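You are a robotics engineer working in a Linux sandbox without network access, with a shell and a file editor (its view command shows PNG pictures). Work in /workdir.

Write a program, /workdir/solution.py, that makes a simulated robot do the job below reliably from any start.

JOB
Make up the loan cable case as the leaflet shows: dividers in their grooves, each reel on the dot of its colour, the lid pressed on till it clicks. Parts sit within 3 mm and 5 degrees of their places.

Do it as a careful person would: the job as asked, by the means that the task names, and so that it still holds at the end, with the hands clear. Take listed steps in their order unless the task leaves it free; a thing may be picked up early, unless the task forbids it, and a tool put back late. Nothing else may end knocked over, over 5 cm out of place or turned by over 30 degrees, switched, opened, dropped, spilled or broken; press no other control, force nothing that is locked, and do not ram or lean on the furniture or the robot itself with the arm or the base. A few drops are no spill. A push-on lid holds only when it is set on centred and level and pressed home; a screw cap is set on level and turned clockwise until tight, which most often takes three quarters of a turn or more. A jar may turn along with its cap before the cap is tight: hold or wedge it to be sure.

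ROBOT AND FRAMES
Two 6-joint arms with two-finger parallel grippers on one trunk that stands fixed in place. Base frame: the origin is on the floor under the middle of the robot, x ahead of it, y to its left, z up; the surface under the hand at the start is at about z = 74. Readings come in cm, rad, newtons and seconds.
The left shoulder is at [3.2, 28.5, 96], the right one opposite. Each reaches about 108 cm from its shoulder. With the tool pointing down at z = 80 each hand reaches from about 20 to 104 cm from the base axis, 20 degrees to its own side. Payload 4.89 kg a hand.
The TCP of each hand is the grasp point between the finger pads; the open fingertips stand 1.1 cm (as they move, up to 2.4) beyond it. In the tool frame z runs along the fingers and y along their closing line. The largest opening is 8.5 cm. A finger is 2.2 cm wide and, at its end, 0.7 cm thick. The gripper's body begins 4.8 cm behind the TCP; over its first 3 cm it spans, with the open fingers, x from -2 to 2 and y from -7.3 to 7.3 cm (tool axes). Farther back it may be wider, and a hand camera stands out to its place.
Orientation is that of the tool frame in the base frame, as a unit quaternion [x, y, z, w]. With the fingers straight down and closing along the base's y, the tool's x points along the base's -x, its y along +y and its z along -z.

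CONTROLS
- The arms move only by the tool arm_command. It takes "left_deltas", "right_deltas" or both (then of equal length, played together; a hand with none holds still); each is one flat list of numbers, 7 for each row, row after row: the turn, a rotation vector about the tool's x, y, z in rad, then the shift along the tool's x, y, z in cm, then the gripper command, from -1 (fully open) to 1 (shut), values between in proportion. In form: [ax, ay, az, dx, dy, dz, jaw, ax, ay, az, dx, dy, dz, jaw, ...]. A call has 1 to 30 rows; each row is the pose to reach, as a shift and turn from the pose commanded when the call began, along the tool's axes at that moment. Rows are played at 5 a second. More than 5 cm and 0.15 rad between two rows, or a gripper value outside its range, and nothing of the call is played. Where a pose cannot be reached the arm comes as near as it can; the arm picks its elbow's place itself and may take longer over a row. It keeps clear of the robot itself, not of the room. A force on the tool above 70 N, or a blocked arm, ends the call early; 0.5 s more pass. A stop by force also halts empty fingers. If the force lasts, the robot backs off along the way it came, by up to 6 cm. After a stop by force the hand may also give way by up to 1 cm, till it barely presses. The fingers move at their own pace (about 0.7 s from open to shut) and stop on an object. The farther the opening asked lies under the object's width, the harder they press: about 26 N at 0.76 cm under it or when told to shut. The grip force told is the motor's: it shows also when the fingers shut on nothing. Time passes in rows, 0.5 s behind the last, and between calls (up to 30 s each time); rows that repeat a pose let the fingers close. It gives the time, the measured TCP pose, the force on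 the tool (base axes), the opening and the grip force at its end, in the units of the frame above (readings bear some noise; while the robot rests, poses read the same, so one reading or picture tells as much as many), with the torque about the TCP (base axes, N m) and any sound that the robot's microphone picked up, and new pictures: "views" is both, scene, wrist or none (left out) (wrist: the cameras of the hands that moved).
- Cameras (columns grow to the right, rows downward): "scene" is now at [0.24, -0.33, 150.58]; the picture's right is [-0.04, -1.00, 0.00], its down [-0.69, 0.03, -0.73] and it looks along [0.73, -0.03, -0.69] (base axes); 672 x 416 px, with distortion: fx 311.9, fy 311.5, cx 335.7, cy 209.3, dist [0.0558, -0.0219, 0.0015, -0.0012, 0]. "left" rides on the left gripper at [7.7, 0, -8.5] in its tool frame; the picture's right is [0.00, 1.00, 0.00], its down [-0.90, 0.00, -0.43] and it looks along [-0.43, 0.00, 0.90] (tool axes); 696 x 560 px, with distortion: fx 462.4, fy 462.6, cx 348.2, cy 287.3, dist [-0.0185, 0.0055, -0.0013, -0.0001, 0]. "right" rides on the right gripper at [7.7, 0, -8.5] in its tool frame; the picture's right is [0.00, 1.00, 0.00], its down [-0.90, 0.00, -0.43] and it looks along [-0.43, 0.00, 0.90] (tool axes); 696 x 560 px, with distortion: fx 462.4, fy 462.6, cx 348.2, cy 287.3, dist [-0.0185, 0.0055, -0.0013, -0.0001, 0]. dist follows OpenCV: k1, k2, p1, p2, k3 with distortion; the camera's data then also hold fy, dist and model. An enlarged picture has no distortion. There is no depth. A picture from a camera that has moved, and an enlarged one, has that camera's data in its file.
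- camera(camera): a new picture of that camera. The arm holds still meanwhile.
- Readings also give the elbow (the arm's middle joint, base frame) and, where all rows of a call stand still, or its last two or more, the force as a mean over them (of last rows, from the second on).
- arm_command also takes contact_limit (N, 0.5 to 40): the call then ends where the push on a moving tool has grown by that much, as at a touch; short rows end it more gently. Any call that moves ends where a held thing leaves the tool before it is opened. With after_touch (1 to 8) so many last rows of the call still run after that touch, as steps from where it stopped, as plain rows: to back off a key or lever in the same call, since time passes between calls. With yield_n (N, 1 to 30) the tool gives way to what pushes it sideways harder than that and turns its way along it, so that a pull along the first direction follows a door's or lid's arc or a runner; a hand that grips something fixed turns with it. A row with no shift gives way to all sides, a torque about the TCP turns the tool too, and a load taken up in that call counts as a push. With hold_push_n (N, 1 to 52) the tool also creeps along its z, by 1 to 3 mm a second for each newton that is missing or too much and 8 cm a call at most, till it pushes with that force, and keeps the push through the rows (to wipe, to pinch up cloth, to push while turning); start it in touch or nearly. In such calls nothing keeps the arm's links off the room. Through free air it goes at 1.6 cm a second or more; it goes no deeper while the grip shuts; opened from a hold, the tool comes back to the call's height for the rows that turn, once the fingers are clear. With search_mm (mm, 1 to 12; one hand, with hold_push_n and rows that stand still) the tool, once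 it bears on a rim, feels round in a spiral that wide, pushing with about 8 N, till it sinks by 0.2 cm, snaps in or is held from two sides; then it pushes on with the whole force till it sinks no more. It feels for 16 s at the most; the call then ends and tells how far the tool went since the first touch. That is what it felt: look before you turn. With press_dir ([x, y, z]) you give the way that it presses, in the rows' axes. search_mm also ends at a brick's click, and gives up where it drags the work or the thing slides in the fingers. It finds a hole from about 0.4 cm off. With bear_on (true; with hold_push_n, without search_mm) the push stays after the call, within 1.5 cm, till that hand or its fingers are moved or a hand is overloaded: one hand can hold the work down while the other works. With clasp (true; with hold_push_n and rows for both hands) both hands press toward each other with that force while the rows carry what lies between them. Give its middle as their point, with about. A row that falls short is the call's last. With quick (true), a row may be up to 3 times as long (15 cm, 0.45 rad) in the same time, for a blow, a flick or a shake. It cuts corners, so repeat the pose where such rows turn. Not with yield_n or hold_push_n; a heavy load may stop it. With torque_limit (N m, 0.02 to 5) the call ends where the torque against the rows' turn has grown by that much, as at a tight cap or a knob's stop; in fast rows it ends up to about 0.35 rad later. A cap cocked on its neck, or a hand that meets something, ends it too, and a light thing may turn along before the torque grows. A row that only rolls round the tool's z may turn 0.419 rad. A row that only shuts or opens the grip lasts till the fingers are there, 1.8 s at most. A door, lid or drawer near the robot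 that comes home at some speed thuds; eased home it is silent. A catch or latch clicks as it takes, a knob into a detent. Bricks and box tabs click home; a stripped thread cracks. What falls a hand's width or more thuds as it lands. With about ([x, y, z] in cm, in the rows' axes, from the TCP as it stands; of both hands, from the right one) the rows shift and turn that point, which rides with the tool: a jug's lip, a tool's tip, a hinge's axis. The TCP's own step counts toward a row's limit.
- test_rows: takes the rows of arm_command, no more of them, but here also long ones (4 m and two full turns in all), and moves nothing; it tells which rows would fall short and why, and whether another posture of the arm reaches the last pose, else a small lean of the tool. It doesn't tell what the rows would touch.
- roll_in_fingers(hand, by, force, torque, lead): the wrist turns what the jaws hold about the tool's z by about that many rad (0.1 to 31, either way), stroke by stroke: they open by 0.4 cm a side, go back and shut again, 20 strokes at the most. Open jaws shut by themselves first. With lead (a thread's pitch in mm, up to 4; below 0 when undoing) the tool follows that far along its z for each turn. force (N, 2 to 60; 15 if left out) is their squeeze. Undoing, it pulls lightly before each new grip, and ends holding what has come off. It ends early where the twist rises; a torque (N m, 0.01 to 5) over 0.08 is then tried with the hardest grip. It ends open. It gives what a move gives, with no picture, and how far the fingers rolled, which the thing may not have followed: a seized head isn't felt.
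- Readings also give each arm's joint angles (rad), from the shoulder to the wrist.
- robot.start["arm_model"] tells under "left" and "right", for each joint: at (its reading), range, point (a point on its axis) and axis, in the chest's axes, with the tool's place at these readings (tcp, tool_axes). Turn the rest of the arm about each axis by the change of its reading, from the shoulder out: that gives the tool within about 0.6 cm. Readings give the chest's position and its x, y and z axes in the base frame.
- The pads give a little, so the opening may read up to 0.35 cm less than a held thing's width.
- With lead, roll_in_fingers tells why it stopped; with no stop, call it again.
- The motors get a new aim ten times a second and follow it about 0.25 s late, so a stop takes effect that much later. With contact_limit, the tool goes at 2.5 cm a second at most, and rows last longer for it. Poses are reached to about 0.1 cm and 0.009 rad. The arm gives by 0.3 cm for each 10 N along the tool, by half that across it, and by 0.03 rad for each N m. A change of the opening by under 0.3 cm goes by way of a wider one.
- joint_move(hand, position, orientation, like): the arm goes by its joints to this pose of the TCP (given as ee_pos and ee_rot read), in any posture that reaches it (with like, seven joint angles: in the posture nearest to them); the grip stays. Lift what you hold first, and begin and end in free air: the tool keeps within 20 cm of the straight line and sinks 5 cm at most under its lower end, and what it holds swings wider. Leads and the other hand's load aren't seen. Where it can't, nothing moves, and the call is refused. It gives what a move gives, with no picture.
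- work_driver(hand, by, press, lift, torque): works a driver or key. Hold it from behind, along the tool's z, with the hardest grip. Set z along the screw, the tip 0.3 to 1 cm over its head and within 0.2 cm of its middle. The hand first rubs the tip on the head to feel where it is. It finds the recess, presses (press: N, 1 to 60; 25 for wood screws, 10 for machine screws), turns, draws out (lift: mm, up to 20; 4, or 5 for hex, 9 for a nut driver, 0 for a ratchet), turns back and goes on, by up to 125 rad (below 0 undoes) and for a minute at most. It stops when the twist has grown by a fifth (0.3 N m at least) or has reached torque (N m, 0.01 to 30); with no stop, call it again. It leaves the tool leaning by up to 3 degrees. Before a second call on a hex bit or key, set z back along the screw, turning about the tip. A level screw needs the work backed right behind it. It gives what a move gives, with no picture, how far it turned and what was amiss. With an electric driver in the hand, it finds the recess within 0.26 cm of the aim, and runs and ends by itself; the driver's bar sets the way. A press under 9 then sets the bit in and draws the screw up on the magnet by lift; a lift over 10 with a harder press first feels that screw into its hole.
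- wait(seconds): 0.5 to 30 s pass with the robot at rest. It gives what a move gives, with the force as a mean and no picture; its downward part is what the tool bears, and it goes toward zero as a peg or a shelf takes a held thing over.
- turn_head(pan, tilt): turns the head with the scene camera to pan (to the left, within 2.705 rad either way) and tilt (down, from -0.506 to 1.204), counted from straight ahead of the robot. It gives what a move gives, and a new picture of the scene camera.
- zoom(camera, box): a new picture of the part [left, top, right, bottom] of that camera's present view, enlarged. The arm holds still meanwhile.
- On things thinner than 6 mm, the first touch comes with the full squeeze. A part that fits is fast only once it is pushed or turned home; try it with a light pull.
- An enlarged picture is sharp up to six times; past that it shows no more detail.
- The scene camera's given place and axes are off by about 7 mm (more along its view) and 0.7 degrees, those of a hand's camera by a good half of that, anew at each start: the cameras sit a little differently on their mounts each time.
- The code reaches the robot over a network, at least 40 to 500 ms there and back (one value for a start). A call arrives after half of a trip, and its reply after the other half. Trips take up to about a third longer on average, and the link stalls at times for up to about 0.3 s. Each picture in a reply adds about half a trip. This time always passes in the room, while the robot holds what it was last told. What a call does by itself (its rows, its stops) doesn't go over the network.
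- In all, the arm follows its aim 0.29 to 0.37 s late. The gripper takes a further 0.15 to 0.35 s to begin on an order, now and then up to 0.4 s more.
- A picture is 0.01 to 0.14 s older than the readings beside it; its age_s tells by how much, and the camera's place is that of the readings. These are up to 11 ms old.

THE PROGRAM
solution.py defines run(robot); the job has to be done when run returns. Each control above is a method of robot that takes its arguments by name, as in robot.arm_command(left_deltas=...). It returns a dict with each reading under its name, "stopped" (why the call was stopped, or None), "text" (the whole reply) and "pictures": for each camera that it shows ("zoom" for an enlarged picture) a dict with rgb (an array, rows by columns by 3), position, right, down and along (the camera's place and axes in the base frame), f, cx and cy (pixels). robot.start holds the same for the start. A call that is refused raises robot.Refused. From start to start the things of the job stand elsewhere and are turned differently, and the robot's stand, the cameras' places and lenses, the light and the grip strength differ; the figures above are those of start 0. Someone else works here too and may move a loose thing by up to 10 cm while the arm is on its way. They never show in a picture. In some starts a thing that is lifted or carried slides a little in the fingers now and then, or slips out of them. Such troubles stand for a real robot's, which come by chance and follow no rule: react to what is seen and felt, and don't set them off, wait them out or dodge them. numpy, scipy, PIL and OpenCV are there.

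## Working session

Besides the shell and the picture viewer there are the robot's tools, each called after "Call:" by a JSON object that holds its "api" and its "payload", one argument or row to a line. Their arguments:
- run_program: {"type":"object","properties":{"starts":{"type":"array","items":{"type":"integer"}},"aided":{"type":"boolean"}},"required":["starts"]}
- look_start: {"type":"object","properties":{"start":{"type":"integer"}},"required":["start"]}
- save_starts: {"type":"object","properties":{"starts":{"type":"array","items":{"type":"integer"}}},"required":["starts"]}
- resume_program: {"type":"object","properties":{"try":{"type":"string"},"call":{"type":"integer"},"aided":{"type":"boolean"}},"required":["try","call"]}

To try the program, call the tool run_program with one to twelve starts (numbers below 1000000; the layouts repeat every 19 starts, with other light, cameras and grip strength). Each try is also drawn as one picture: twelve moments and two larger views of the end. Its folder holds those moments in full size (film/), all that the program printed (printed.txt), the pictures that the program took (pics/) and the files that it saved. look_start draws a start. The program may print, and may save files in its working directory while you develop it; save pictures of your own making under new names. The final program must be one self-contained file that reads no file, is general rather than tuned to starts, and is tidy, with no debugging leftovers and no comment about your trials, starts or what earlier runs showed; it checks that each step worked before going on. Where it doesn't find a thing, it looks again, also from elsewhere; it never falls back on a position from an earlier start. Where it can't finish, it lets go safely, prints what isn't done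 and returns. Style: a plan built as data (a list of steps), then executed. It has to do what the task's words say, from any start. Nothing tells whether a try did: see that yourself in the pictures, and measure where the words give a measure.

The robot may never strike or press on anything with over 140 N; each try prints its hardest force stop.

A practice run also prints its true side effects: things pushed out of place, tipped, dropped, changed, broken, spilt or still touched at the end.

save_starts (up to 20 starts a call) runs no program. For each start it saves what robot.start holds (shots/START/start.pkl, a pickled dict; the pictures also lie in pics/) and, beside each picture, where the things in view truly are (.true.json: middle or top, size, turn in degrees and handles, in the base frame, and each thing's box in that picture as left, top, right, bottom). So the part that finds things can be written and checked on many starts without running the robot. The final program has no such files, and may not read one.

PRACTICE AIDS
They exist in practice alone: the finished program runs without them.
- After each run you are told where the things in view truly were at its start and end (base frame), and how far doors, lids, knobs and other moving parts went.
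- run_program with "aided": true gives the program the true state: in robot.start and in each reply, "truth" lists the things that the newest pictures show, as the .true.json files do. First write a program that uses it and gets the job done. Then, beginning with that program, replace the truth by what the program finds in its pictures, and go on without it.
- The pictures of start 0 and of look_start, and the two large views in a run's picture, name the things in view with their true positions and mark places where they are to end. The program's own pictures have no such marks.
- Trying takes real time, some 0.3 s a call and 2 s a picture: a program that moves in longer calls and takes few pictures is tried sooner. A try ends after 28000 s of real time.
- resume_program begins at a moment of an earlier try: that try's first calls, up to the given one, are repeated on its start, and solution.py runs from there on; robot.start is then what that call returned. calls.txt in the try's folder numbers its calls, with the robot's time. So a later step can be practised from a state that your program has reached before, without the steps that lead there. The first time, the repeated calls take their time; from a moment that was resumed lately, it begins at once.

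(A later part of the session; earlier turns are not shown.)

```bash
cd /workdir/dev && for f in z_dev.py x_drop.py tl.py t_search.py t_at.py t_g2.py story.py sumry.py mk_resume.py x_resume.py ed.py; do echo "=== $f"; cat $f; done; ls /workdir /workdir/tries 2>/dev/null | head -120
```

```text
=== z_dev.py


# ======================= development harness =======================
import pickle as _pickle, time as _time, traceback as _tb, builtins as _bi
np.set_printoptions(precision=2, suppress=True, linewidth=220)
_out = open('out.txt', 'w')
_S = dict(time=0, truth=[], calls=0, pics=0, job=None, views={}, recs=[], depth=0)
def _log(*a): _bi.print('%6.1f' % _S['time'], *a, file=_out, flush=True)
def print(*a):
    _log('>>', *a)
    if not str(a[0]).startswith('Done'): _bi.print('%.0f' % _S['time'], *a)
def _key(name): return {'case': 'loan cable case', 'stand': 'divider stand', 'lid': 'clear case lid'}.get(name, name.replace(' reel', ' cable reel').replace('first ', '').replace('second ', ''))
def _truth(thing):
    key = _key(thing.name)
    ts = [t for t in _S['truth'] if t['name'] == key]
    if not ts: return ''
    t = min(ts, key=lambda t: norm(thing.middle - t['centre']))
    yaw = wrap(bearing(thing.pose[:, 0]) - t['yaw'])
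    if 'reel' not in key: yaw = wrap(2 * yaw) / 2
    return 'err %s yaw %.1f tilt %.1f/%s' % (thing.middle - t['centre'], yaw, angle(thing.pose[:3, 2], Z), t['tilt'])
def NOTE(tag, *a):
    if tag == 'measure':
        _S['last'] = (a[0].pose,) + a[1:]
        _log('  measure#%d' % len(_S['recs']), a[0].name, 'sup %.2f n %d share %.2f bal %.1f' % a[1:], a[0].middle, _truth(a[0]))
    elif tag == 'play':
        arm = a[0]; e = inv(arm.aim) @ arm.hand.pose; y, l = yaw_and_lean(arm.hand.pose)
        _log('    play#%d' % _S['calls'], arm.side[0], a[1], a[2] or '', arm.hand.pose[:3, 3], 'yaw %.0f' % y, np.degrees(l[:2]).round(0), 'e', arm.hand.pose[:3, 3] - arm.aim[:3, 3], '%.1f' % gap(e, SAME)[1], 'w', arm.width, 'F', arm.force, (a[3] or '')[:75], [l[:200] for l in arm.text.split('\n') if 'heard' in l or 'reach' in l or 'clear' in l and 'truth' not in l] or '')
    elif tag == 'stage':
        _log('  STAGE', a[0].name, a[1], a[2][:3, 3], np.degrees(rotvec(a[2])))
    else:
        _log(' ', tag, *[x.name if isinstance(x, Thing) else x for x in a])
def _th(t): return dict(name=t.name, pose=t.pose if t.known else None, upright=t.upright)
def _record(kind, members, views, others, **more):
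    return dict(kind=kind, members=[_th(t) for t in members], others=[_th(t) for t in others], views=[v.id for v in views], truth=_S['truth'], time=_S['time'], **more)
_look, _locate, _measure, _search = Scene.look, Scene.locate, measure, search
def _look2(self, *arms):
    _S['job'] = self
    views = _look(self, *arms)
    for i, v in enumerate(views):
        v.id = _S['pics'] - len(views) + i
        _S['views'][v.id] = dict(f=v.focal[0], fy=v.focal[1], cx=v.middle[0], cy=v.middle[1], dist=v.lens, carrier=v.carrier, pose=v.pose, balance=v.balance, hands=[(round(a.width, 1), a.hand.pose) for a in self.arms])
    return views
def measure(members, views, others, freedom=None, pivot=None):
    rec = _record('measure', members, views, others, freedom=freedom, pivot=pivot)
    merit = _measure(members, views, others, freedom, pivot)
    _S['recs'].append(dict(rec, merit=merit, result=_S['last']))
    return merit
def search(members, views, others):
    rec = _record('search', members, views, others)
    ok = _search(members, views, others)
    _log('  SEARCH#%d' % len(_S['recs']), members[0].name, ok, rec['views'])
    _S['recs'].append(dict(rec, merit=ok, result=_th(members[0])))
    return ok
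def _locate2(self, thing, views):
    ok = _locate(self, thing, views)
    _log('  LOCATE', thing.name, ok, _truth(thing) if ok else '')
    return ok
Scene.look, Scene.locate = _look2, _locate2
class _Spy:
    def __init__(self, robot): self._r = robot; self.start = robot.start; self.Refused = robot.Refused
    def __getattr__(self, name):
        def call(**k):
            k = _inject(name, k)
            try: r = getattr(self._r, name)(**k)
            except self.Refused as e: _log('REFUSED', name, e); raise
            _S['calls'] += 1; _S['pics'] += name == 'camera'; _S['time'] = r.get('time', _S['time'])
            if name == 'camera' and 'truth' in r:
                names = {t['name'] for t in r['truth']}
                _S['truth'] = [t for t in _S['truth'] if t['name'] not in names] + r['truth']
            return r
        return call
def _inject(name, k): return k
_run = run
def run(robot):
    t0 = _time.process_time()
    try: _run(_Spy(robot))
    except Exception: _log(_tb.format_exc()); _bi.print(_tb.format_exc()[-900:])
    _pickle.dump(dict(views=_S['views'], recs=_S['recs']), open('recs.pkl', 'wb'))
    _bi.print('END t=%.0f calls=%d pics=%d cpu=%.0f' % (_S['time'], _S['calls'], _S['pics'], _time.process_time() - t0))
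=== x_drop.py

import random as _random
_D = dict(carry=None, at=None, rng=None, n={})
_P = {'divider': 0.5, 'reel': 0.3, 'lid': 0.7}
def _inject(name, k):
    job = _S['job']
    if name != 'arm_command' or not job: return k
    _D['rng'] = rng = _D['rng'] or _random.Random(int(abs(job.arms[0].hand.pose[:3, 3].sum()) * 1e4))
    for arm in job.arms:
        key, part = f'{arm.side}_deltas', arm.load
        if key not in k or not part or arm.opening or job.closed or 'contact_limit' in k: continue
        seat = (job.case.pose @ part.seats[0])[:2, 3]
        if _D['carry'] is not arm.source or _D.get('part') is not part:
            _D['carry'], _D['part'] = arm.source, part
            far = norm(part.middle[:2] - seat)
            first = part.name not in _D['n']; _D['n'][part.name] = 1
            _D['at'] = (rng.uniform(1, far) if rng.random() < 0.4 else rng.uniform(0.5, 13)) if first and rng.random() < _P[part.name.split()[-1]] else None
        if _D['at'] is None: continue
        rows = np.array(k[key]).reshape(-1, 7)
        d = norm((arm.aim @ nudge(rows[:, [3, 4, 5, 0, 1, 2]]) @ part.local)[:, :2, 3] - seat, axis=1)
        if (d < _D['at']).any():
            r = int(np.argmax(d < _D['at'])); rows = np.vstack([rows[:r + 1]] + [rows[r]] * 6)[:30]
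            rows[r:r + 4, 6] = max(-1, 1 - 2 * (arm.width + 2.5) / 8.5)
            _log('INJECT', part.name, 'row', r, 'dist %.1f' % d[r]); _D['at'] = None
            return dict(k, **{key: [float(x) for x in rows.ravel()]})
    return k
_print = print
def print(*a):
    _log('>>', *a)
    if str(a[0]).startswith(('Stop', 'While')): _bi.print('%.0f' % _S['time'], *a)
=== tl.py
# test library for offline work
import sys,pickle,time,json
import numpy as np, cv2
np.set_printoptions(precision=2,suppress=True,linewidth=200)
NOTES=[]
def load(*parts):
    g={'NOTE':lambda *a: NOTES.append(a)}
    for p in parts: exec(compile(open(f'/workdir/dev/{p}.py').read(),f'/workdir/dev/{p}.py','exec'),g)
    return g
def save(n,im): cv2.imwrite('/workdir/pics/'+n+'.png',np.ascontiguousarray(np.clip(im,0,255).astype(np.uint8)[...,::-1]) if im.ndim==3 else im)
def grid(ims,cols):
    ims=list(ims)
    while len(ims)%cols: ims.append(ims[0]*0)
    return np.vstack([np.hstack(ims[i:i+cols]) for i in range(0,len(ims),cols)])
def ortho(view,P,w,h,res):
    u,v=np.meshgrid(np.arange(-w/2,w/2+1e-6,res),np.arange(h/2,-h/2-1e-6,-res))
    pts=np.stack([u,v,0*u],-1).reshape(-1,3)@P[:3,:3].T+P[:3,3]
    uv=view.project(pts).reshape(u.shape+(2,)).astype(np.float32)
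    return cv2.remap(view.rgb,uv[...,0],uv[...,1],cv2.INTER_CUBIC)
def draw(G,view,members,others,scale=2,crop=None,reach=.12):
    im=np.clip(view.rgb*110/view.balance,0,255).astype(np.uint8); im=cv2.resize(im,None,fx=scale,fy=scale,interpolation=cv2.INTER_CUBIC)
    m=G['find_marks'](view,members,others,reach); p=view.project(m.points)
    for a,b,w in zip(p,m.pixels,m.weights):
        ok=w>.5 and np.linalg.norm(a-b)<1.5
        cv2.circle(im,tuple(np.round((a+.5)*scale-.5).astype(int)),1,(0,255,255) if ok else (255,0,255),-1)
    if crop:
        c=(view.project(members[0].middle)*scale).astype(int); im=cv2.getRectSubPix(im,crop,tuple(map(float,c)))
    return im
def fmt(n): return ' '.join('%.2f'%x if isinstance(x,float) else str(x) for x in n)
def undump(G,path):
    d=pickle.load(open(path,'rb'))
    def shape(t):
        n=t['name']
        if n=='hand': return G['Shape']([G['Piece'](*p) for p in t['pieces']])
        if n=='case': return G['CASE']
        if n=='stand': return G['STAND']
        if n=='lid': return G['LID']
        if 'long' in n: return G['LONG_DIVIDER']
        if 'short' in n: return G['SHORT_DIVIDER']
        return G['reel_shape'](n.split()[0])
    th=lambda t: G['Thing'](t['name'],shape(t),t['pose'],t['upright'])
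    members=[th(t) for t in d['members']]; others=[th(t) for t in d['others']]
    for m in members[1:]:
        if m.local is not None: m.ride(members[0])
    views=[G['View'](v,v['carrier'],np.linalg.inv(v['carrier'])@v['pose'],[th(h) for h in v['hands']],v['balance']) for v in d['views']]
    return members,views,others,d['truth']
def shares(G,members,views,others):
    out={}
    for vi,view in enumerate(views):
        px=G['lattice']((0,0),view.size,3).reshape(-1,2); depth,paints,index=view.cast(px,members+others)
        for p in {h for m in members for h in m.shape.hues}:
            mine=(paints==p)&(index<len(members))
            if mine.any(): out[vi,p]=(round(float(view.mask(p)[px[mine,1],px[mine,0]].mean()),2),int(mine.sum()))
    return out
import glob,os,functools
class Run:
    def __init__(s,G,path):
        s.G=G; path=path if os.path.isdir(path) else glob.glob('/workdir/runs/'+path)[0]; s.path=path
        d=pickle.load(open(path+'/recs.pkl','rb')); s.meta,s.recs=d['views'],d['recs']
        fs=[f for f in glob.glob(path+'/pics/*.png') if not os.path.basename(f).startswith('000')]
        s.files=sorted(fs,key=lambda f:(int(os.path.basename(f).split('_')[0]),os.path.getmtime(f)))
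        s.files=s.files[len(s.files)-len(s.meta):] if len(s.files)>len(s.meta) else s.files
        s.view=functools.lru_cache(12)(s.view)
    def view(s,i):
        G=s.G; v=dict(s.meta[i],rgb=cv2.imread(s.files[i])[...,::-1])
        return G['View'](v,v['carrier'],np.linalg.inv(v['carrier'])@v['pose'],[G['Thing']('hand',G['hand_shape'](w),p) for w,p in v['hands']],v['balance'])
    def get(s,k):
        G=s.G; r=s.recs[k]
        def shape(n):
            if n=='case': return G['CASE']
            if n=='stand': return G['STAND']
            if n=='lid': return G['LID']
            if 'long' in n: return G['LONG_DIVIDER']
            if 'short' in n: return G['SHORT_DIVIDER']
            return G['reel_shape'](n.split()[0])
        th=lambda t: G['Thing'](t['name'],shape(t['name']),t['pose'],t['upright'])
        members=[th(t) for t in r['members']]; others=[th(t) for t in r['others']]
        for m,y in zip(members[1:],(4.5,0,-4.5)+(0,)*9):
            if m.local is not None: m.ride(members[0])
            else: m.host,m.local=members[0],G['pose']((0,y,2.5))
        return members,[s.view(i) for i in r['views']],others,r
def job_at(G,run,t):
    """A Job with the beliefs of that run at that time."""
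    R=Run(G,run); poses={}
    for r in R.recs:
        if r['time']>t+.5: break
        for th in r['others']+r['members']:
            if th['pose'] is not None: poses[th['name']]=th['pose']
        if r['merit']: poses[r['members'][0]['name']]=r['result'][0] if r['kind']=='measure' else r['result']['pose']
    class Rb: start=pickle.load(open('/workdir/shots/12/start.pkl','rb'))
    job=G['Job'](Rb); job.case.pose,job.stand.pose=poses['case'],poses['stand']
    for n,p in job.parts.items():
        if n in poses: p.host=None; p.pose=poses[n]
    for a in job.arms: a.aim=a.hand.pose=a.home
    return job,R
=== t_search.py
# t_search.py GLOB... : replay the recorded searches of dropped parts (and a sample of the plain ones) against the truth
import os; os.environ['OMP_NUM_THREADS']=os.environ['OPENBLAS_NUM_THREADS']='1'
from tl import *
from multiprocessing import Pool
cv2.setNumThreads(1)
G=load('a_core','b_arm','c_job'); globals().update(G)
def key(name): return {'case':'loan cable case','stand':'divider stand','lid':'clear case lid'}.get(name,name.replace(' reel',' cable reel').replace('first ','').replace('second ',''))
def truth(r):
    m=r['members'][0]; ts=[t for t in r['truth'] if t['name']==key(m['name'])]
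    if 'short' in m['name']:
        o=[o for o in r['others'] if 'short' in o['name']]
        if o and len(ts)>1: ts.remove(min(ts,key=lambda t: norm(o[0]['pose'][:3,3]-t['centre'])))
    return ts[0] if ts else None
def one(a):
    R=Run(G,a[0]); members,views,others,r=R.get(a[1]); t=truth(r); m=members[0]; t0=time.process_time()
    seen=sum(bool(v.inside(v.project(np.array(t['centre'])),20)) for v in views)
    ok=search(members,views,others)
    if ok and 'settle' in G: settle(members,views,others)
    e=norm(m.middle-t['centre']) if ok else -1; dt=angle(m.pose[:3,2],Z)-t['tilt'] if ok else 0
    return a[0].split('/')[-1],a[1],m.name,seen,len(views),t['tilt'],bool(r['merit']),ok,e,dt,time.process_time()-t0
if __name__=='__main__':
    jobs=[]
    for d in sorted(sum([glob.glob('/workdir/runs/'+a) for a in sys.argv[1:]],[])):
        D=pickle.load(open(d+'/recs.pkl','rb')); n={}
        for k,r in enumerate(D['recs']):
            if r['kind']!='search' or r['members'][0]['upright'] or not (t:=truth(r)): continue
            odd=t['tilt']>3 or not r['merit'] or abs(t['centre'][1])<12
            tag=(t['name'],tuple(np.round(t['centre']))); n[tag]=n.get(tag,0)+1
            if odd and n[tag]<=4 or ('white' in t['name'] or 'lid' in t['name']) and k%2: jobs.append((d,k))
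    with Pool(min(os.cpu_count(),12)) as p: res=p.map(one,jobs,1)
    bad=[x for x in res if (x[7] and (x[8]>.3 or abs(x[9])>7)) or (not x[7] and x[3]>1)]
    print(len(res),'searches,',len(bad),'bad, cpu %.1f'%np.mean([x[-1] for x in res]))
    for x in bad: print('%s#%d %s seen %d/%d tilt %d was %d now %d err %.2f dtilt %.0f'%x[:-1])
=== t_at.py
# t_at.py RUN:TIME[:name] ... : crops of the last views of the thing measured before that time
from tl import *
G=load('a_core'); globals().update(G)
ims=[]
for a in sys.argv[1:]:
    run,t,*n=a.split(':'); R=Run(G,run)
    ks=[k for k,r in enumerate(R.recs) if r['time']<=float(t)+1 and r['kind']=='search' and r['merit'] and (not n or n[0] in r['members'][0]['name'])]
    members,views,others,r=R.get(ks[-1]); members[0].pose=r['result']['pose']
    for v in (views[0],views[-1]):
        m=members[0]; px=v.project(apply(m.pose,m.shape.corners)); lo,hi=px.min(0)-25,px.max(0)+25
        sc=float(np.clip(min(440/(hi-lo)[0],330/(hi-lo)[1]),.7,2.2))
        im=cv2.resize(np.clip(v.rgb*110/v.balance,0,255).astype(np.uint8),None,fx=sc,fy=sc,interpolation=cv2.INTER_CUBIC)
        for p in v.project(visible_edges(v,[m],others)[0][::2]): cv2.circle(im,tuple(np.round((p+.5)*sc-.5).astype(int)),1,(0,255,255),-1)
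        im=(255*(cv2.getRectSubPix(im,(440,330),tuple(map(float,(lo+hi)/2*sc)))/255.)**.75).astype(np.uint8)
        cv2.putText(im,a,(3,14),0,.5,(255,255,0),1); ims.append(im)
save('d',grid(ims,4))
=== t_g2.py
from tl import *
G=load('a_core','b_arm','c_job'); globals().update(G)
from collections import Counter
for a in sys.argv[1:]:
    run,t,n=a.split(':'); job,R=job_at(G,run,float(t)); part=[p for p in job.parts.values() if n in p.name][0]
    C=Counter(); ex={}
    for arm in job.arms:
        for g in part.grasps:
            tool=part.pose@g.entry
            if tool[2,2]>-.55: continue
            if not arm.reaches(tool,withdrawn(tool,4),moved(tool,6*Z)): k='unreach'
            elif not job.can_take(part,g): k='noroom'
            elif job.seat_for(arm,part,g) is not None: k='seat'
            elif job.rest_for(arm,part,g) is not None: k='rest'
            elif job.meeting_for(arm,part,g): k='meet'
            else: k='stuck'
            C[arm.side[0],k,g.width]+=1; ex.setdefault((arm.side[0],k),[]).append(round(g.tool[0,3],1))
    print(a,part.middle,'x',part.pose[:3,0],'z',part.pose[:3,2]); print('  ',dict(C)); print('  ',{k:sorted(set(map(float,v))) for k,v in ex.items() if k[1] not in('noroom','unreach')})
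=== story.py
# story.py RUNGLOB : mishaps of runs in short
import sys,glob,re
for d in sorted(glob.glob('/workdir/runs/'+sys.argv[1])):
    out=[]
    for l in open(d+'/out.txt'):
        t=l.split()[0].split('.')[0] if l.split() else ''
        l=l.strip()
        if 'INJECT' in l: out.append('\n   '+t+' DROP '+l.split('INJECT ')[1].replace(' divider','').replace(' reel',''))
        elif '>> ' in l and 'Done' not in l and 'Not done' not in l:
            m=l.split('>> ')[1].replace('Trying again: ','')
            if 'could not follow' in m or 'left the tool' in m: m='~'
            out.append('['+(t+' ' if m!='~' else '')+re.sub(r'\b[Tt]he ','',m)[:70]+']')
        elif 'LOCATE' in l and float(t)>90 and 'tilt' in l and out and float(l.split('/')[-1])>5: out.append('tilt'+l.split('/')[-1])
        elif 'LOCATE' in l and 'False' in l and float(t)>90: out.append('miss')
        elif 'Traceback' in l and 'stop' not in l: out.append('TRACEBACK')
    print('==',d.split('/')[-1],' '.join(out))
=== sumry.py
# sumry.py RUNGLOB : compact digest of runs
import sys,glob,re,numpy as np
for d in sorted(glob.glob('/workdir/runs/'+sys.argv[1])):
    L=open(d+'/out.txt').read().split('\n'); print('==',d.split('/')[-1])
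    st=[l for l in L if 'STAGE' in l]
    worst=[(float(re.search(r'sup ([\d.]+)',l).group(1)),l) for l in L if 'measure#' in l]
    F=[(np.linalg.norm(eval(re.search(r' F (\[[^]]*\])',l).group(1))),l[:28]) for l in L if 'play#' in l]
    print(' maxF',[('%.0f'%f,l.split()[1]) for f,l in sorted(F)[::-1] if f>7][:8])
    E=[]
    for l in L:
        if 'LOCATE' in l and 'err' in l:
            e=np.array(re.search(r'err \[([^]]*)\]',l).group(1).split(),float); y=float(re.search(r'yaw (-?[\d.]+)',l).group(1))
            if float(l.split()[0])>100 and (np.linalg.norm(e)>.2 or abs(y)>2): print('  ',l.strip()[:120])
        if 'LOCATE' in l and 'False' in l or 'REFUSED' in l or 'Traceback' in l: print('  ',l.strip()[:150])
    n=[l for l in L if 'settle' in l]; print(' settles',len(n),'stages',len(st))
=== mk_resume.py
# mk_resume.py RUN TIME FIRST_STEP_INDEX [inject code file] -> x_resume.py (state of that run at that robot time)
import sys,pickle,numpy as np,glob
run,t,first=sys.argv[1],float(sys.argv[2]),int(sys.argv[3])
d=pickle.load(open('/workdir/runs/'+run+'/recs.pkl','rb'))
poses={}
for r in d['recs']:
    if r['time']>t: break
    for th in r['others']+r['members']:
        if th['pose'] is not None: poses[th['name']]=th['pose']
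    if r['kind']=='measure' and r['merit']: poses[r['members'][0]['name']]=r['result'][0]
cams={}
for i in sorted(d['views']):
    v=d['views'][i]; side=int(not np.allclose(v['carrier'],v['hands'][0][1]))
    cams[side]=((np.linalg.inv(v['carrier'])@v['pose']).tolist(),np.array(v['balance']).tolist())
src=f'''
_POSES={ {k:np.round(v,6).tolist() for k,v in poses.items()} }
_CAMS={cams}
def _restore(job):
    for i, arm in enumerate(job.arms):
        arm.mount, arm.balance = map(np.array, _CAMS[i]); arm.opening = min(arm.width, 8.5)
    job.case.pose, job.stand.pose = np.array(_POSES['case']), np.array(_POSES['stand'])
    for name, part in job.parts.items():
        if name in _POSES:
            part.pose = np.array(_POSES[name])
            if job.seated(part): part.ride(job.case)
            elif part.host and clearance([part], [job.stand]) > 0.3: part.ride(None)
    _S['job'] = job
PLAN = [Step('restore', _restore, ())] + PLAN[{first}:]
'''
if len(sys.argv)>4: src+=open(sys.argv[4]).read()
open('x_resume.py','w').write(src)
=== x_resume.py

_POSES={'case': [[0.43545, 0.900213, -1e-06, 83.825717], [-0.900213, 0.43545, -0.0, -0.309803], [0.0, 1e-06, 1.0, 73.999979], [0.0, 0.0, 0.0, 1.0]], 'stand': [[0.098273, 0.995159, -0.0, 71.731699], [-0.995159, 0.098273, 0.0, 24.224623], [0.0, 0.0, 1.0, 74.0], [0.0, 0.0, 0.0, 1.0]], 'long divider': [[0.436352, 0.899305, -0.02912, 83.855101], [-0.899773, 0.436205, -0.01157, -0.263742], [0.002297, 0.03125, 0.999509, 75.821021], [0.0, 0.0, 0.0, 1.0]], 'first short divider': [[-0.900246, 0.435241, 0.011034, 85.24746], [-0.435377, -0.899844, -0.026964, -3.271035], [-0.001807, -0.029079, 0.999575, 75.790842], [0.0, 0.0, 0.0, 1.0]], 'second short divider': [[0.899793, -0.436105, -0.013569, 82.251684], [0.436297, 0.899611, 0.018578, 2.6273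], [0.004105, -0.022637, 0.999735, 75.809523], [0.0, 0.0, 0.0, 1.0]], 'white reel': [[0.449688, 0.892855, 0.02429, 89.573181], [-0.893176, 0.449391, 0.016875, -4.907612], [0.004151, -0.029284, 0.999563, 74.494834], [0.0, 0.0, 0.0, 1.0]], 'green reel': [[0.443918, 0.896065, -0.001875, 86.878012], [-0.896066, 0.443914, -0.002424, 1.344927], [-0.00134, 0.002756, 0.999995, 74.447867], [0.0, 0.0, 0.0, 1.0]], 'yellow reel': [[0.426834, 0.903691, 0.03399, 83.807002], [-0.904119, 0.427245, -0.005562, 7.173078], [-0.019548, -0.028357, 0.999407, 74.444556], [0.0, 0.0, 0.0, 1.0]], 'red reel': [[0.418441, 0.907883, 0.025602, 83.716443], [-0.907818, 0.417216, 0.042402, -7.758078], [0.027815, -0.040985, 0.998773, 74.455732], [0.0, 0.0, 0.0, 1.0]], 'orange reel': [[0.440567, 0.896451, 0.047716, 80.76138], [-0.897684, 0.440399, 0.014561, -1.737017], [-0.007961, -0.049249, 0.998755, 74.459597], [0.0, 0.0, 0.0, 1.0]], 'blue reel': [[0.433407, 0.90116, 0.008271, 77.851207], [-0.900812, 0.432934, 0.033243, 4.255324], [0.026377, -0.021858, 0.999413, 74.509737], [0.0, 0.0, 0.0, 1.0]], 'lid': [[0.198298, -0.980142, -0.0, 90.109605], [0.980142, 0.198298, 0.0, 25.854768], [-0.0, -0.0, 1.0, 74.0], [0.0, 0.0, 0.0, 1.0]]}
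_CAMS={0: ([[-0.01420051794452426, -0.9013695519417502, -0.4328178324912625, 7.521498564110075], [0.9998944515102623, -0.014130602759666131, -0.003378151068172876, -0.06911267783277708], [-0.0030710143435232077, -0.4328201207175746, 0.9014750756249034, -8.332418354761543], [0.0, 0.0, 0.0, 1.0]], [66.96832579185521, 69.0, 69.10112359550561]), 1: ([[-0.003836293493752571, -0.9026478061980389, -0.430362894332327, 8.041590603275353], [0.9999859535541845, -0.005036796147780716, 0.0016502663100148522, -0.07495422070523006], [-0.003657259432698254, -0.43035051835734267, 0.9026544498328295, -9.184676249409293], [0.0, 0.0, 0.0, 1.0]], [72.39819004524887, 71.0, 69.10112359550561])}
def _restore(job):
    for i, arm in enumerate(job.arms):
        arm.mount, arm.balance = map(np.array, _CAMS[i]); arm.opening = min(arm.width, 8.5)
    job.case.pose, job.stand.pose = np.array(_POSES['case']), np.array(_POSES['stand'])
    for name, part in job.parts.items():
        if name in _POSES:
            part.pose = np.array(_POSES[name])
            if job.seated(part): part.ride(job.case)
            elif part.host and clearance([part], [job.stand]) > 0.3: part.ride(None)
    _S['job'] = job
PLAN = [Step('restore', _restore, ())] + PLAN[11:]
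=== ed.py
def sub(f,a,b):
    s=open(f).read(); assert s.count(a)==1,(f,s.count(a),a); open(f,'w').write(s.replace(a,b))
def between(f,a,b,new):
    s=open(f).read(); i=s.index(a); j=s.index(b,i+1) if b else len(s); open(f,'w').write(s[:i]+new+s[j:])
A,B,C='a_core.py','b_arm.py','c_job.py'
/workdir:
dev
pics
runs
shots
show_starts.py
solution.py
start0
t1.py
```

```bash
cd /workdir/dev && sed -n 326,376p a_core.py; ls /workdir/runs | tail -50; python story.py '016_*'
```

```text
def window(values, span, softness):
    return np.clip(np.minimum(values - span[0], span[1] - values) / softness + 0.5, 0, 1)


def lattice(low, high, step):
    """Pixels on a square grid, row after row."""
    u, v = np.meshgrid(*(np.arange(a, b, step) for a, b in zip(low, high)))
    return np.stack([u, v], -1)


class View:
    """One picture with its camera, which sits at `mount` on a `carrier` pose. `hands` may hide things in it."""

    def __init__(self, picture, carrier, mount, hands, balance=None):
        self.rgb = picture["rgb"].astype(np.float32)
        self.size = np.array(self.rgb.shape[1::-1])
        self.focal = np.array([picture["f"], picture["fy"]])
        self.middle = np.array([picture["cx"], picture["cy"]])
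        self.lens = picture["dist"]
        self.carrier, self.pose, self.hands, self.masks = carrier, carrier @ mount, hands, {}
        self.balance = self.table_colour() / TABLE_TINT if balance is None else balance

    def distort(self, x, y):
        k1, k2, p1, p2, k3 = self.lens
        r = np.minimum(x * x + y * y, 2)
        gain = 1 + r * (k1 + r * (k2 + r * k3)) + 2 * (p1 * y + p2 * x)
        return np.stack([x * gain + p2 * r, y * gain + p1 * r], -1)

    def pixels(self, local):
        """Pixels of points that are given in the camera's own frame."""
        depth = np.maximum(local[..., 2], 0.5)
        return self.distort(*np.clip([local[..., 0] / depth, local[..., 1] / depth], -3, 3)) * self.focal + self.middle

    def project(self, points):
        return self.pixels(apply(inv(self.pose), points))

    def rays(self, pixels):
        """Directions through pixels, scaled to one unit of depth."""
        xy = wanted = (pixels - self.middle) / self.focal
        for _ in range(2):
            xy = xy + wanted - self.distort(*xy.T)
        return np.column_stack([xy, np.ones(len(xy))]) @ self.pose[:3, :3].T

    def at_height(self, pixels, height):
        rays = self.rays(pixels)
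        return self.pose[:3, 3] + rays * ((height - self.pose[2, 3]) / np.minimum(rays[:, 2], -1e-3))[:, None]

    def inside(self, pixels, margin=1):
        return ((pixels > margin) & (pixels < self.size - 1 - margin)).all(-1)

006_start4
006_start5
006_start6
006_start7
006_start8
007_start10
007_start11
007_start13
007_start9
008_start5
009_start5
009_start9
010_start5
010_start9
011_start5
012_start5
013_start0
013_start12
013_start4
013_start9
014_start12
014_start14
014_start15
014_start16
014_start17
014_start18
015_start19
015_start20
015_start21
015_start22
015_start23
015_start24
015_start25
015_start26
015_start27
015_start28
015_start29
015_start30
016_start31
016_start32
016_start33
016_start34
016_start35
016_start36
016_start37
016_start38
016_start39
016_start40
016_start41
016_start42
== 016_start31 
   118 DROP long row 8 dist 7.4 [~] tilt90 [164 fingers missed long divider.] tilt90 [197 fingers missed long divider.] tilt90 [231 fingers missed long divider.] tilt90 [262 fingers missed long divider.] tilt90 [293 fingers missed long divider.] tilt90 [327 fingers missed long divider.] tilt90 [361 fingers missed long divider.] tilt90 [391 fingers missed long divider.] tilt90 [425 fingers missed long divider.] tilt90 [457 fingers missed long divider.] tilt90 [487 fingers missed long divider.] [487 Stopping: too many mishaps while trying to put long divider into its g]
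== 016_start32 [143 long divider caught on its way in; lifting it again.] [146 long divider has shifted in fingers.] 
   243 DROP first short row 18 dist 0.0 [255 first short divider slipped out.] 
   467 DROP green row 5 dist 7.0 [~] tilt32 tilt32 
   771 DROP orange row 9 dist 2.3 [~] 
   909 DROP blue row 7 dist 4.9 [~] tilt6 [1008 lid is no longer where it was.] 
   1042 DROP lid row 8 dist 21.3 [~]
== 016_start33 
   381 DROP green row 6 dist 9.2 [~] tilt90 [401 there is no way to grasp green reel.] tilt90 [437 fingers missed green reel.] tilt90 [449 there is no way to grasp green reel.] tilt90 [463 there is no way to grasp green reel.] tilt90 [478 there is no way to grasp green reel.] tilt90 [492 there is no way to grasp green reel.] tilt90 [506 there is no way to grasp green reel.] tilt90 [542 fingers missed green reel.] tilt90 [557 there is no way to grasp green reel.] tilt90 [572 there is no way to grasp green reel.] tilt90 [586 there is no way to grasp green reel.] [586 Stopping: too many mishaps while trying to put green reel on its dot.]
== 016_start34 
   150 DROP long row 1 dist 9.5 [~] tilt90 tilt90 [188 there is no way to grasp long divider.] tilt90 [223 fingers missed long divider.] tilt90 [255 fingers missed long divider.] tilt90 [270 there is no way to grasp long divider.] tilt90 [288 there is no way to grasp long divider.] tilt90 [306 there is no way to grasp long divider.] tilt90 [324 there is no way to grasp long divider.] tilt90 [342 there is no way to grasp long divider.] tilt90 [359 there is no way to grasp long divider.] tilt90 [377 there is no way to grasp long divider.] tilt90 [394 there is no way to grasp long divider.] [394 Stopping: too many mishaps while trying to put long divider into its g]
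== 016_start35 
   124 DROP long row 10 dist 2.5 [~] tilt87 
   268 DROP first short row 4 dist 23.4 [~] tilt90 tilt14 
   496 DROP white row 15 dist 2.3 [~] miss miss miss tilt30 tilt30 [589 there is no way to grasp white reel.] miss miss miss tilt30 tilt30 [655 there is no way to grasp white reel.] tilt30 [662 there is no way to grasp white reel.] miss miss miss miss miss tilt30 tilt30 [763 there is no way to grasp white reel.] tilt30 [775 there is no way to grasp white reel.] miss miss tilt30 miss tilt30 tilt30 [838 there is no way to grasp white reel.] miss tilt30 tilt30 [858 there is no way to grasp white reel.] miss miss tilt30 tilt30 [900 there is no way to grasp white reel.] tilt30 [910 there is no way to grasp white reel.] miss miss tilt30 miss tilt30 miss miss miss miss miss tilt30 miss tilt30 tilt30 [1096 there is no way to grasp white reel.] tilt30 [1102 there is no way to grasp white reel.] [1102 Stopping: too many mishaps while trying to put white reel on its dot.]
== 016_start36 
   201 DROP first short row 12 dist 0.0 [213 first short divider slipped out.] tilt90 
   482 DROP green row 5 dist 7.5 [~] [678 red reel is no longer where it was.] [~] 
   828 DROP orange row 9 dist 2.5 [~] 
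   918 DROP blue row 8 dist 3.7 [~] 
   1095 DROP lid row 6 dist 16.7 [~] tilt10 [~]
== 016_start37 [123 long divider slipped out.] 
   220 DROP first short row 10 dist 8.7 [~] tilt89 [262 fingers missed first short divider.] tilt89 
   411 DROP second short row 13 dist 1.9 [~] tilt93 miss miss miss [645 second short divider cannot be made out in fingers.] miss miss miss miss miss miss miss miss miss miss miss miss [853 Stopping: case is nowhere to be seen.]
== 016_start38 
   200 DROP first short row 11 dist 2.3 [~] tilt81 [~]
== 016_start39 
   125 DROP long row 10 dist 3.2 [~] tilt90 
   257 DROP first short row 14 dist 2.3 [~] tilt91 
   575 DROP yellow row 15 dist 5.0 [~] 
   721 DROP orange row 9 dist 0.0 [731 orange reel slipped out.]
== 016_start40 
   115 DROP long row 10 dist 14.8 [~] tilt90 [155 fingers missed long divider.] tilt90 
   269 DROP first short row 15 dist 1.3 [~] 
   373 DROP second short row 1 dist 27.2 [~] tilt90 tilt90 [412 there is no way to grasp second short divider.] tilt90 [430 there is no way to grasp second short divider.] tilt90 [447 there is no way to grasp second short divider.] tilt90 [464 there is no way to grasp second short divider.] tilt90 [481 there is no way to grasp second short divider.] tilt90 [498 there is no way to grasp second short divider.] tilt90 [515 there is no way to grasp second short divider.] tilt90 [532 there is no way to grasp second short divider.] tilt90 [549 there is no way to grasp second short divider.] tilt90 [566 there is no way to grasp second short divider.] tilt90 [582 there is no way to grasp second short divider.] [582 Stopping: too many mishaps while trying to put second short divider in]
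== 016_start41 
   441 DROP yellow row 11 dist 12.1 [~] tilt7
== 016_start42 
   190 DROP first short row 12 dist 4.5 [~] tilt99 [215 left arm finds no way.] tilt99 [233 left arm finds no way.] tilt99 [251 left arm finds no way.] tilt99 
   623 DROP red row 10 dist 7.0 [~] 
   712 DROP orange row 11 dist 0.0 [721 orange reel slipped out.] 
   804 DROP blue row 12 dist 18.2 [~] tilt56
```

```bash
cd /workdir/dev && sed -n 305,326p a_core.py; grep -n "divider" ../runs/016_start37/out.txt | sed -n '60,110p' | cut -c1-200
```

```text
PALETTE = {
    "red": ((-20, 24), (0.4, 9), (-1.8, 9)),
    "orange": ((32, 69), (0.72, 9), (-0.75, 9)),
    "yellow": ((72, 94), (0.8, 9), (-1.2, 9)),
    "green": ((130, 170), (0.5, 9), (-1.8, 9)),
    "blue": ((205, 262), (0.33, 9), (-1.8, 9)),
    "olive": ((80, 140), (0.16, 0.8), (-1.9, 0.6)),
    "wood": ((36, 72), (0.33, 1.3), (-2.2, 0.9)),
    "white": (None, (-9, 0.11), (0.25, 9)),
    "grey": (None, (-9, 0.1), (-0.7, 9)),
    "clear": (None, (-9, 0.1), (0, 9)),
    "dark": (None, (-9, 0.35), (-9, -0.25)),
}
# paints that tell less than others, since much else looks like them
FAINT = {"grey": 0.08, "dark": 0.3, "clear": 0.25, "wood": 0.5}
PALE = ("white", "grey", "clear", "rim", "wall")
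# what a paint may look like in shadow, on a part that is in the hand or in the case
SHADED = {"white": "grey"}
# paints that are told from their surroundings by being brighter (1) or darker (-1)
CONTRAST = {"rim": 1, "clear": 1, "white": 1, "outline": -1}


200: 307.6   measure#90 first short divider sup 0.88 n 152 share 0.91 bal 26.5 [74.12 -0.08 83.  ] err [ 0.02  0.02 -0.  ] yaw 0.3 tilt 45.0/42
201: 307.6   measure#91 first short divider sup 0.88 n 152 share 0.90 bal 27.0 [74.12 -0.08 83.  ] err [ 0.02  0.02 -0.  ] yaw 0.3 tilt 45.0/42
211: 337.7   measure#92 first short divider sup 0.90 n 178 share 0.86 bal 23.9 [77.59 -4.97 80.14] err [ 0.09 -0.07  0.04] yaw 0.7 tilt 0.3/0
212: 337.7   measure#93 first short divider sup 0.90 n 177 share 0.86 bal 23.9 [77.59 -4.97 80.14] err [ 0.09 -0.07  0.04] yaw 0.7 tilt 0.2/0
213: 337.7   measure#94 first short divider sup 0.90 n 178 share 0.86 bal 23.9 [77.59 -4.97 80.14] err [ 0.09 -0.07  0.04] yaw 0.7 tilt 0.3/0
220: 346.1   measure#96 first short divider sup 0.89 n 164 share 0.84 bal 23.3 [77.54 -4.87 78.31] err [ 0.04 -0.07  0.01] yaw 0.4 tilt 0.6/0
221: 346.1   measure#97 first short divider sup 0.89 n 164 share 0.84 bal 23.3 [77.54 -4.87 78.31] err [ 0.04 -0.07  0.01] yaw 0.4 tilt 0.6/0
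222: 346.1   measure#98 first short divider sup 0.89 n 165 share 0.84 bal 23.3 [77.54 -4.87 78.32] err [ 0.04 -0.07  0.02] yaw 0.4 tilt 0.8/0
224: 346.1   STAGE first short divider 2.6 [0.03 0.01 0.01] [ 0.11 -0.62  0.23]
226: 350.7   measure#100 first short divider sup 0.73 n 94 share 0.83 bal 20.5 [77.6  -4.95 75.7 ] err [ 0.1  -0.05 -0.  ] yaw 0.5 tilt 0.7/0
227: 350.7   measure#101 first short divider sup 0.76 n 90 share 0.83 bal 20.5 [77.57 -4.95 75.7 ] err [ 0.07 -0.05 -0.  ] yaw 0.5 tilt 0.5/0
228: 350.7   measure#102 first short divider sup 0.74 n 91 share 0.83 bal 20.6 [77.66 -4.96 75.7 ] err [ 0.16 -0.06 -0.  ] yaw 0.5 tilt 0.9/0
230: 350.7   STAGE first short divider 0 [ 0.05 -0.06 -0.  ] [ 0.07 -0.54  0.35]
235: 356.9   measure#105 first short divider sup 0.81 n 131 share 0.88 bal 24.7 [77.57 -4.92 75.54] err [ 0.07 -0.02 -0.16] yaw 0.7 tilt 2.9/0
242: 378.5   measure#107 first short divider sup 0.80 n 190 share 0.72 bal 31.0 [77.55 -4.84 75.71] err [0.05 0.06 0.01] yaw 0.6 tilt 2.8/0
243: 378.5   LOCATE first short divider True err [0.05 0.06 0.01] yaw 0.6 tilt 2.8/0
244: 378.5 >> Done: put the first short divider into its grooves.
251: 397.2   measure#109 second short divider sup 0.95 n 235 share 0.90 bal 38.7 [66.84 23.61 76.52] err [0.04 0.01 0.02] yaw -0.3 tilt 0.3/0
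252: 397.2   LOCATE second short divider True err [0.04 0.01 0.02] yaw -0.3 tilt 0.3/0
253: 397.2   pick second short divider left (np.float64(-93.29614801007821), array([-0., -0.,  0.])) [2.2  0.   2.15] (0.3, 2.4, np.float64(1.0999999999999979), False)
255: 404.1   measure#110 second short divider sup 1.00 n 131 share 0.95 bal 2.9 [66.83 23.61 76.53] err [0.03 0.01 0.03] yaw -0.2 tilt 0.3/0
260: 411.7 INJECT second short divider row 13 dist 1.9
268: 438.3   measure#111 second short divider sup 0.91 n 355 share 0.96 bal 67.0 [78.43  5.56 77.15] err [0.03 0.06 0.05] yaw 0.3 tilt 94.6/93
269: 438.3   measure#112 second short divider sup 0.86 n 339 share 0.96 bal 67.0 [78.43  5.56 77.15] err [0.03 0.06 0.05] yaw 0.3 tilt 85.3/93
270: 438.3   SEARCH#113 second short divider True [59, 60, 61]
271: 438.3   LOCATE second short divider True err [0.03 0.06 0.05] yaw 0.3 tilt 94.6/93
272: 438.3   pick second short divider left (np.float64(4.3394116592252345), array([-0.08,  0.39,  0.  ])) [ 3.3  -1.54  0.  ] (2.6, 3.6, np.float64(6.9499999999999975), False)
274: 445.6   measure#114 second short divider sup 0.93 n 185 share 0.98 bal 26.8 [78.45  5.55 77.18] err [0.05 0.05 0.08] yaw 0.2 tilt 94.6/93
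282: 466.5   measure#115 second short divider sup 0.88 n 164 share 0.89 bal 22.1 [74.08 -0.08 82.96] err [-0.02  0.02  0.06] yaw 0.5 tilt 44.8/43
283: 466.5   measure#116 second short divider sup 0.88 n 164 share 0.89 bal 22.1 [74.08 -0.08 82.96] err [-0.02  0.02  0.06] yaw 0.5 tilt 44.8/43
284: 466.5   measure#117 second short divider sup 0.88 n 164 share 0.89 bal 22.1 [74.08 -0.08 82.96] err [-0.02  0.02  0.06] yaw 0.5 tilt 44.8/43
294: 496.6   measure#118 second short divider sup 0.77 n 148 share 0.91 bal 22.1 [77.88  1.6  80.27] err [-0.02 -0.1   0.07] yaw 1.1 tilt 0.9/1
295: 496.6   measure#119 second short divider sup 0.77 n 148 share 0.91 bal 22.1 [77.88  1.6  80.27] err [-0.02 -0.1   0.07] yaw 1.1 tilt 0.8/1
296: 496.6   measure#120 second short divider sup 0.77 n 147 share 0.91 bal 22.1 [77.88  1.6  80.27] err [-0.02 -0.1   0.07] yaw 1.1 tilt 0.9/1
305: 507.7   measure#122 second short divider sup 0.80 n 155 share 0.86 bal 20.3 [77.83  1.76 78.32] err [ 0.03 -0.04  0.12] yaw 0.6 tilt 0.1/0
306: 507.7   measure#123 second short divider sup 0.81 n 157 share 0.86 bal 20.3 [77.82  1.76 78.32] err [ 0.02 -0.04  0.12] yaw 0.5 tilt 0.1/0
307: 507.7   measure#124 second short divider sup 0.80 n 154 share 0.86 bal 20.3 [77.83  1.76 78.32] err [ 0.03 -0.04  0.12] yaw 0.6 tilt 0.2/0
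309: 507.7   STAGE second short divider 2.6 [-0.01  0.01  0.02] [-0.02 -0.1   0.08]
311: 512.3   measure#126 second short divider sup 0.75 n 91 share 0.87 bal 16.4 [77.87  1.71 75.73] err [ 0.07 -0.09  0.03] yaw 0.6 tilt 0.3/0
312: 512.3   measure#127 second short divider sup 0.73 n 87 share 0.90 bal 15.3 [77.85  1.71 75.74] err [ 0.05 -0.09  0.04] yaw 0.6 tilt 0.1/0
313: 512.3   measure#128 second short divider sup 0.75 n 91 share 0.87 bal 16.4 [77.88  1.71 75.71] err [ 0.08 -0.09  0.01] yaw 0.6 tilt 0.5/0
315: 512.3   STAGE second short divider 0 [ 0.03 -0.01  0.03] [-0.04 -0.28  0.1 ]
320: 518.5   measure#131 second short divider sup 0.88 n 144 share 0.94 bal 25.0 [77.9   1.69 75.56] err [ 0.1  -0.11 -0.14] yaw 0.7 tilt 3.5/0
327: 537.6   measure#133 second short divider sup 0.63 n 144 share 0.58 bal 30.5 [77.82  1.87 75.77] err [0.02 0.07 0.07] yaw -0.4 tilt 3.2/0
328: 537.6   measure#134 second short divider sup 0.63 n 143 share 0.58 bal 30.4 [77.82  1.87 75.77] err [0.02 0.07 0.07] yaw -0.4 tilt 3.1/0
329: 537.6   measure#135 second short divider sup 0.64 n 138 share 0.58 bal 30.1 [77.82  1.83 75.75] err [0.02 0.03 0.05] yaw -0.3 tilt 178.6/0
330: 537.6   measure#136 second short divider sup 0.63 n 142 share 0.58 bal 30.0 [77.6   1.89 75.77] err [-0.2   0.09  0.07] yaw -0.4 tilt 3.2/0
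331: 537.6   measure#137 second short divider sup 0.63 n 149 share 0.57 bal 30.5 [77.6   1.89 75.77] err [-0.2   0.09  0.07] yaw -0.4 tilt 176.4/0
332: 537.6   measure#138 second short divider sup 0.52 n 141 share 0.55 bal 29.4 [79.11  1.81 75.76] err [1.31 0.01 0.06] yaw -0.3 tilt 4.0/0
333: 537.6   measure#139 second short divider sup 0.52 n 139 share 0.55 bal 29.2 [79.11  1.81 75.76] err [1.31 0.01 0.06] yaw -0.3 tilt 176.2/0
334: 537.6   measure#140 second short divider sup 0.62 n 143 share 0.58 bal 29.8 [78.36  1.82 75.75] err [0.56 0.02 0.05] yaw -0.3 tilt 2.1/0
```

```bash
cd /workdir/dev && python t_at.py 016_start33:440:green 016_start40:430:second 016_start31:200:long 016_start34:230:long && python t_g2.py 016_start33:440:green 016_start40:430:second 016_start31:200:long 016_start34:230:long 016_start42:215:first
```

```text
016_start33:440:green [84.29 -6.46 77.23] x [0.22 0.04 0.97] z [-0.29  0.96  0.03]
   {('l', 'noroom', 1.6): 2, ('l', 'noroom', 5.76): 24, ('l', 'unreach', 5.76): 52, ('l', 'meet', 5.76): 4, ('r', 'unreach', 1.6): 2, ('r', 'unreach', 5.76): 42, ('r', 'noroom', 5.76): 32, ('r', 'meet', 5.76): 6}
   {('l', 'meet'): [1.0, 1.1], ('r', 'meet'): [1.0, 1.1]}
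016_start40:430:second [66.24 29.8  74.28] x [0.32 0.95 0.  ] z [-0.94  0.32 -0.08]
   {('l', 'noroom', 2.6): 132, ('r', 'noroom', 2.6): 50, ('r', 'unreach', 2.6): 82}
   {}
016_start31:200:long [82.56  4.7  76.55] x [0.53 0.82 0.2 ] z [ 0.85 -0.52 -0.1 ]
   {('l', 'noroom', 2.6): 32, ('l', 'unreach', 2.6): 34, ('l', 'meet', 2.6): 138, ('r', 'noroom', 2.6): 40, ('r', 'meet', 2.6): 112, ('r', 'unreach', 2.6): 52}
   {('l', 'meet'): [-9.0, -8.8, -8.6, -7.9, -7.7, -7.5, -6.8, -6.6, -6.4, -5.7, -5.5, -5.3, -4.6, -4.4, -4.2, -3.5, -3.3, -3.1, -2.4, -2.2, -2.0, -1.3, -1.1, -0.9, -0.2, -0.0, 0.2, 0.9, 1.1, 1.3, 2.0, 2.2, 2.4, 3.1, 3.3, 3.5, 4.2, 4.4, 4.6, 5.3, 5.5, 5.7, 6.4, 6.6, 6.8, 7.5, 7.7, 7.9, 8.6, 8.8, 9.0], ('r', 'meet'): [-9.0, -8.8, -8.6, -7.9, -7.7, -7.5, -6.8, -6.6, -6.4, -5.7, -5.5, -5.3, -4.6, -4.4, -4.2, -3.5, -3.3, -3.1, -2.4, -2.2, -2.0, -1.3, -1.1, -0.2, -0.0, 0.9, 1.1, 2.0, 2.2, 3.1, 3.3, 4.2, 4.4, 5.3, 6.4, 7.5, 8.6]}
016_start34:230:long [78.61 13.25 74.29] x [-0.99  0.15  0.  ] z [-0.15 -0.98  0.09]
   {('l', 'unreach', 2.6): 105, ('l', 'noroom', 2.6): 71, ('l', 'meet', 2.6): 28, ('r', 'unreach', 2.6): 130, ('r', 'noroom', 2.6): 62, ('r', 'meet', 2.6): 12}
   {('l', 'meet'): [-8.8, -8.6, -7.7, -7.5, -6.6, -6.4, -5.7, -5.5, -5.3, -4.6, -4.4, -4.2, -3.5, -3.3, -3.1, -2.4, -2.2, -2.0, -1.3, -1.1, -0.9, -0.2, -0.0, 0.2, 0.9, 1.1, 1.3, 2.4], ('r', 'meet'): [-3.1, -2.0, -0.9, 0.2, 1.3, 2.4]}
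016_start42:215:first [73.1  30.21 76.5 ] x [-0.21 -0.98 -0.  ] z [-0.01  0.    1.  ]
   {('l', 'stuck', 0.3): 180, ('l', 'unreach', 0.3): 8, ('l', 'seat', 0.3): 168, ('l', 'meet', 0.3): 40, ('r', 'unreach', 0.3): 308, ('r', 'stuck', 0.3): 46, ('r', 'meet', 0.3): 24, ('r', 'seat', 0.3): 18}
   {('l', 'stuck'): [-5.9, -5.6, -5.5, -5.4, -5.1, -4.2, -3.1, -2.0, -1.5, -1.2, -1.1, -1.0, -0.9, -0.7, -0.4, -0.2, -0.1, -0.0, 0.1, 0.2, 0.4, 0.7, 0.9, 1.0, 1.1, 1.2, 1.5, 2.0, 3.1, 4.2, 5.1, 5.4, 5.5, 5.6, 5.9], ('l', 'seat'): [-4.8, -4.5, -4.4, -4.3, -4.0, -3.7, -3.4, -3.3, -3.2, -2.9, -2.6, -2.3, -2.2, -2.1, -1.8, 1.8, 2.1, 2.2, 2.3, 2.6, 2.9, 3.2, 3.3, 3.4, 3.7, 4.0, 4.3, 4.4, 4.5, 4.8], ('l', 'meet'): [-4.6, -3.5, -2.4, -1.3, 1.3, 2.4, 3.5, 4.6, 5.7, 6.8], ('r', 'stuck'): [-4.2, -3.1, -2.0, -0.9, -0.7, 0.2, 0.4, 1.5, 2.6, 5.5, 5.6, 5.9], ('r', 'meet'): [1.3, 2.4, 3.5, 4.6, 5.7, 6.8], ('r', 'seat'): [2.6, 3.7, 4.4, 4.5, 4.8]}
```

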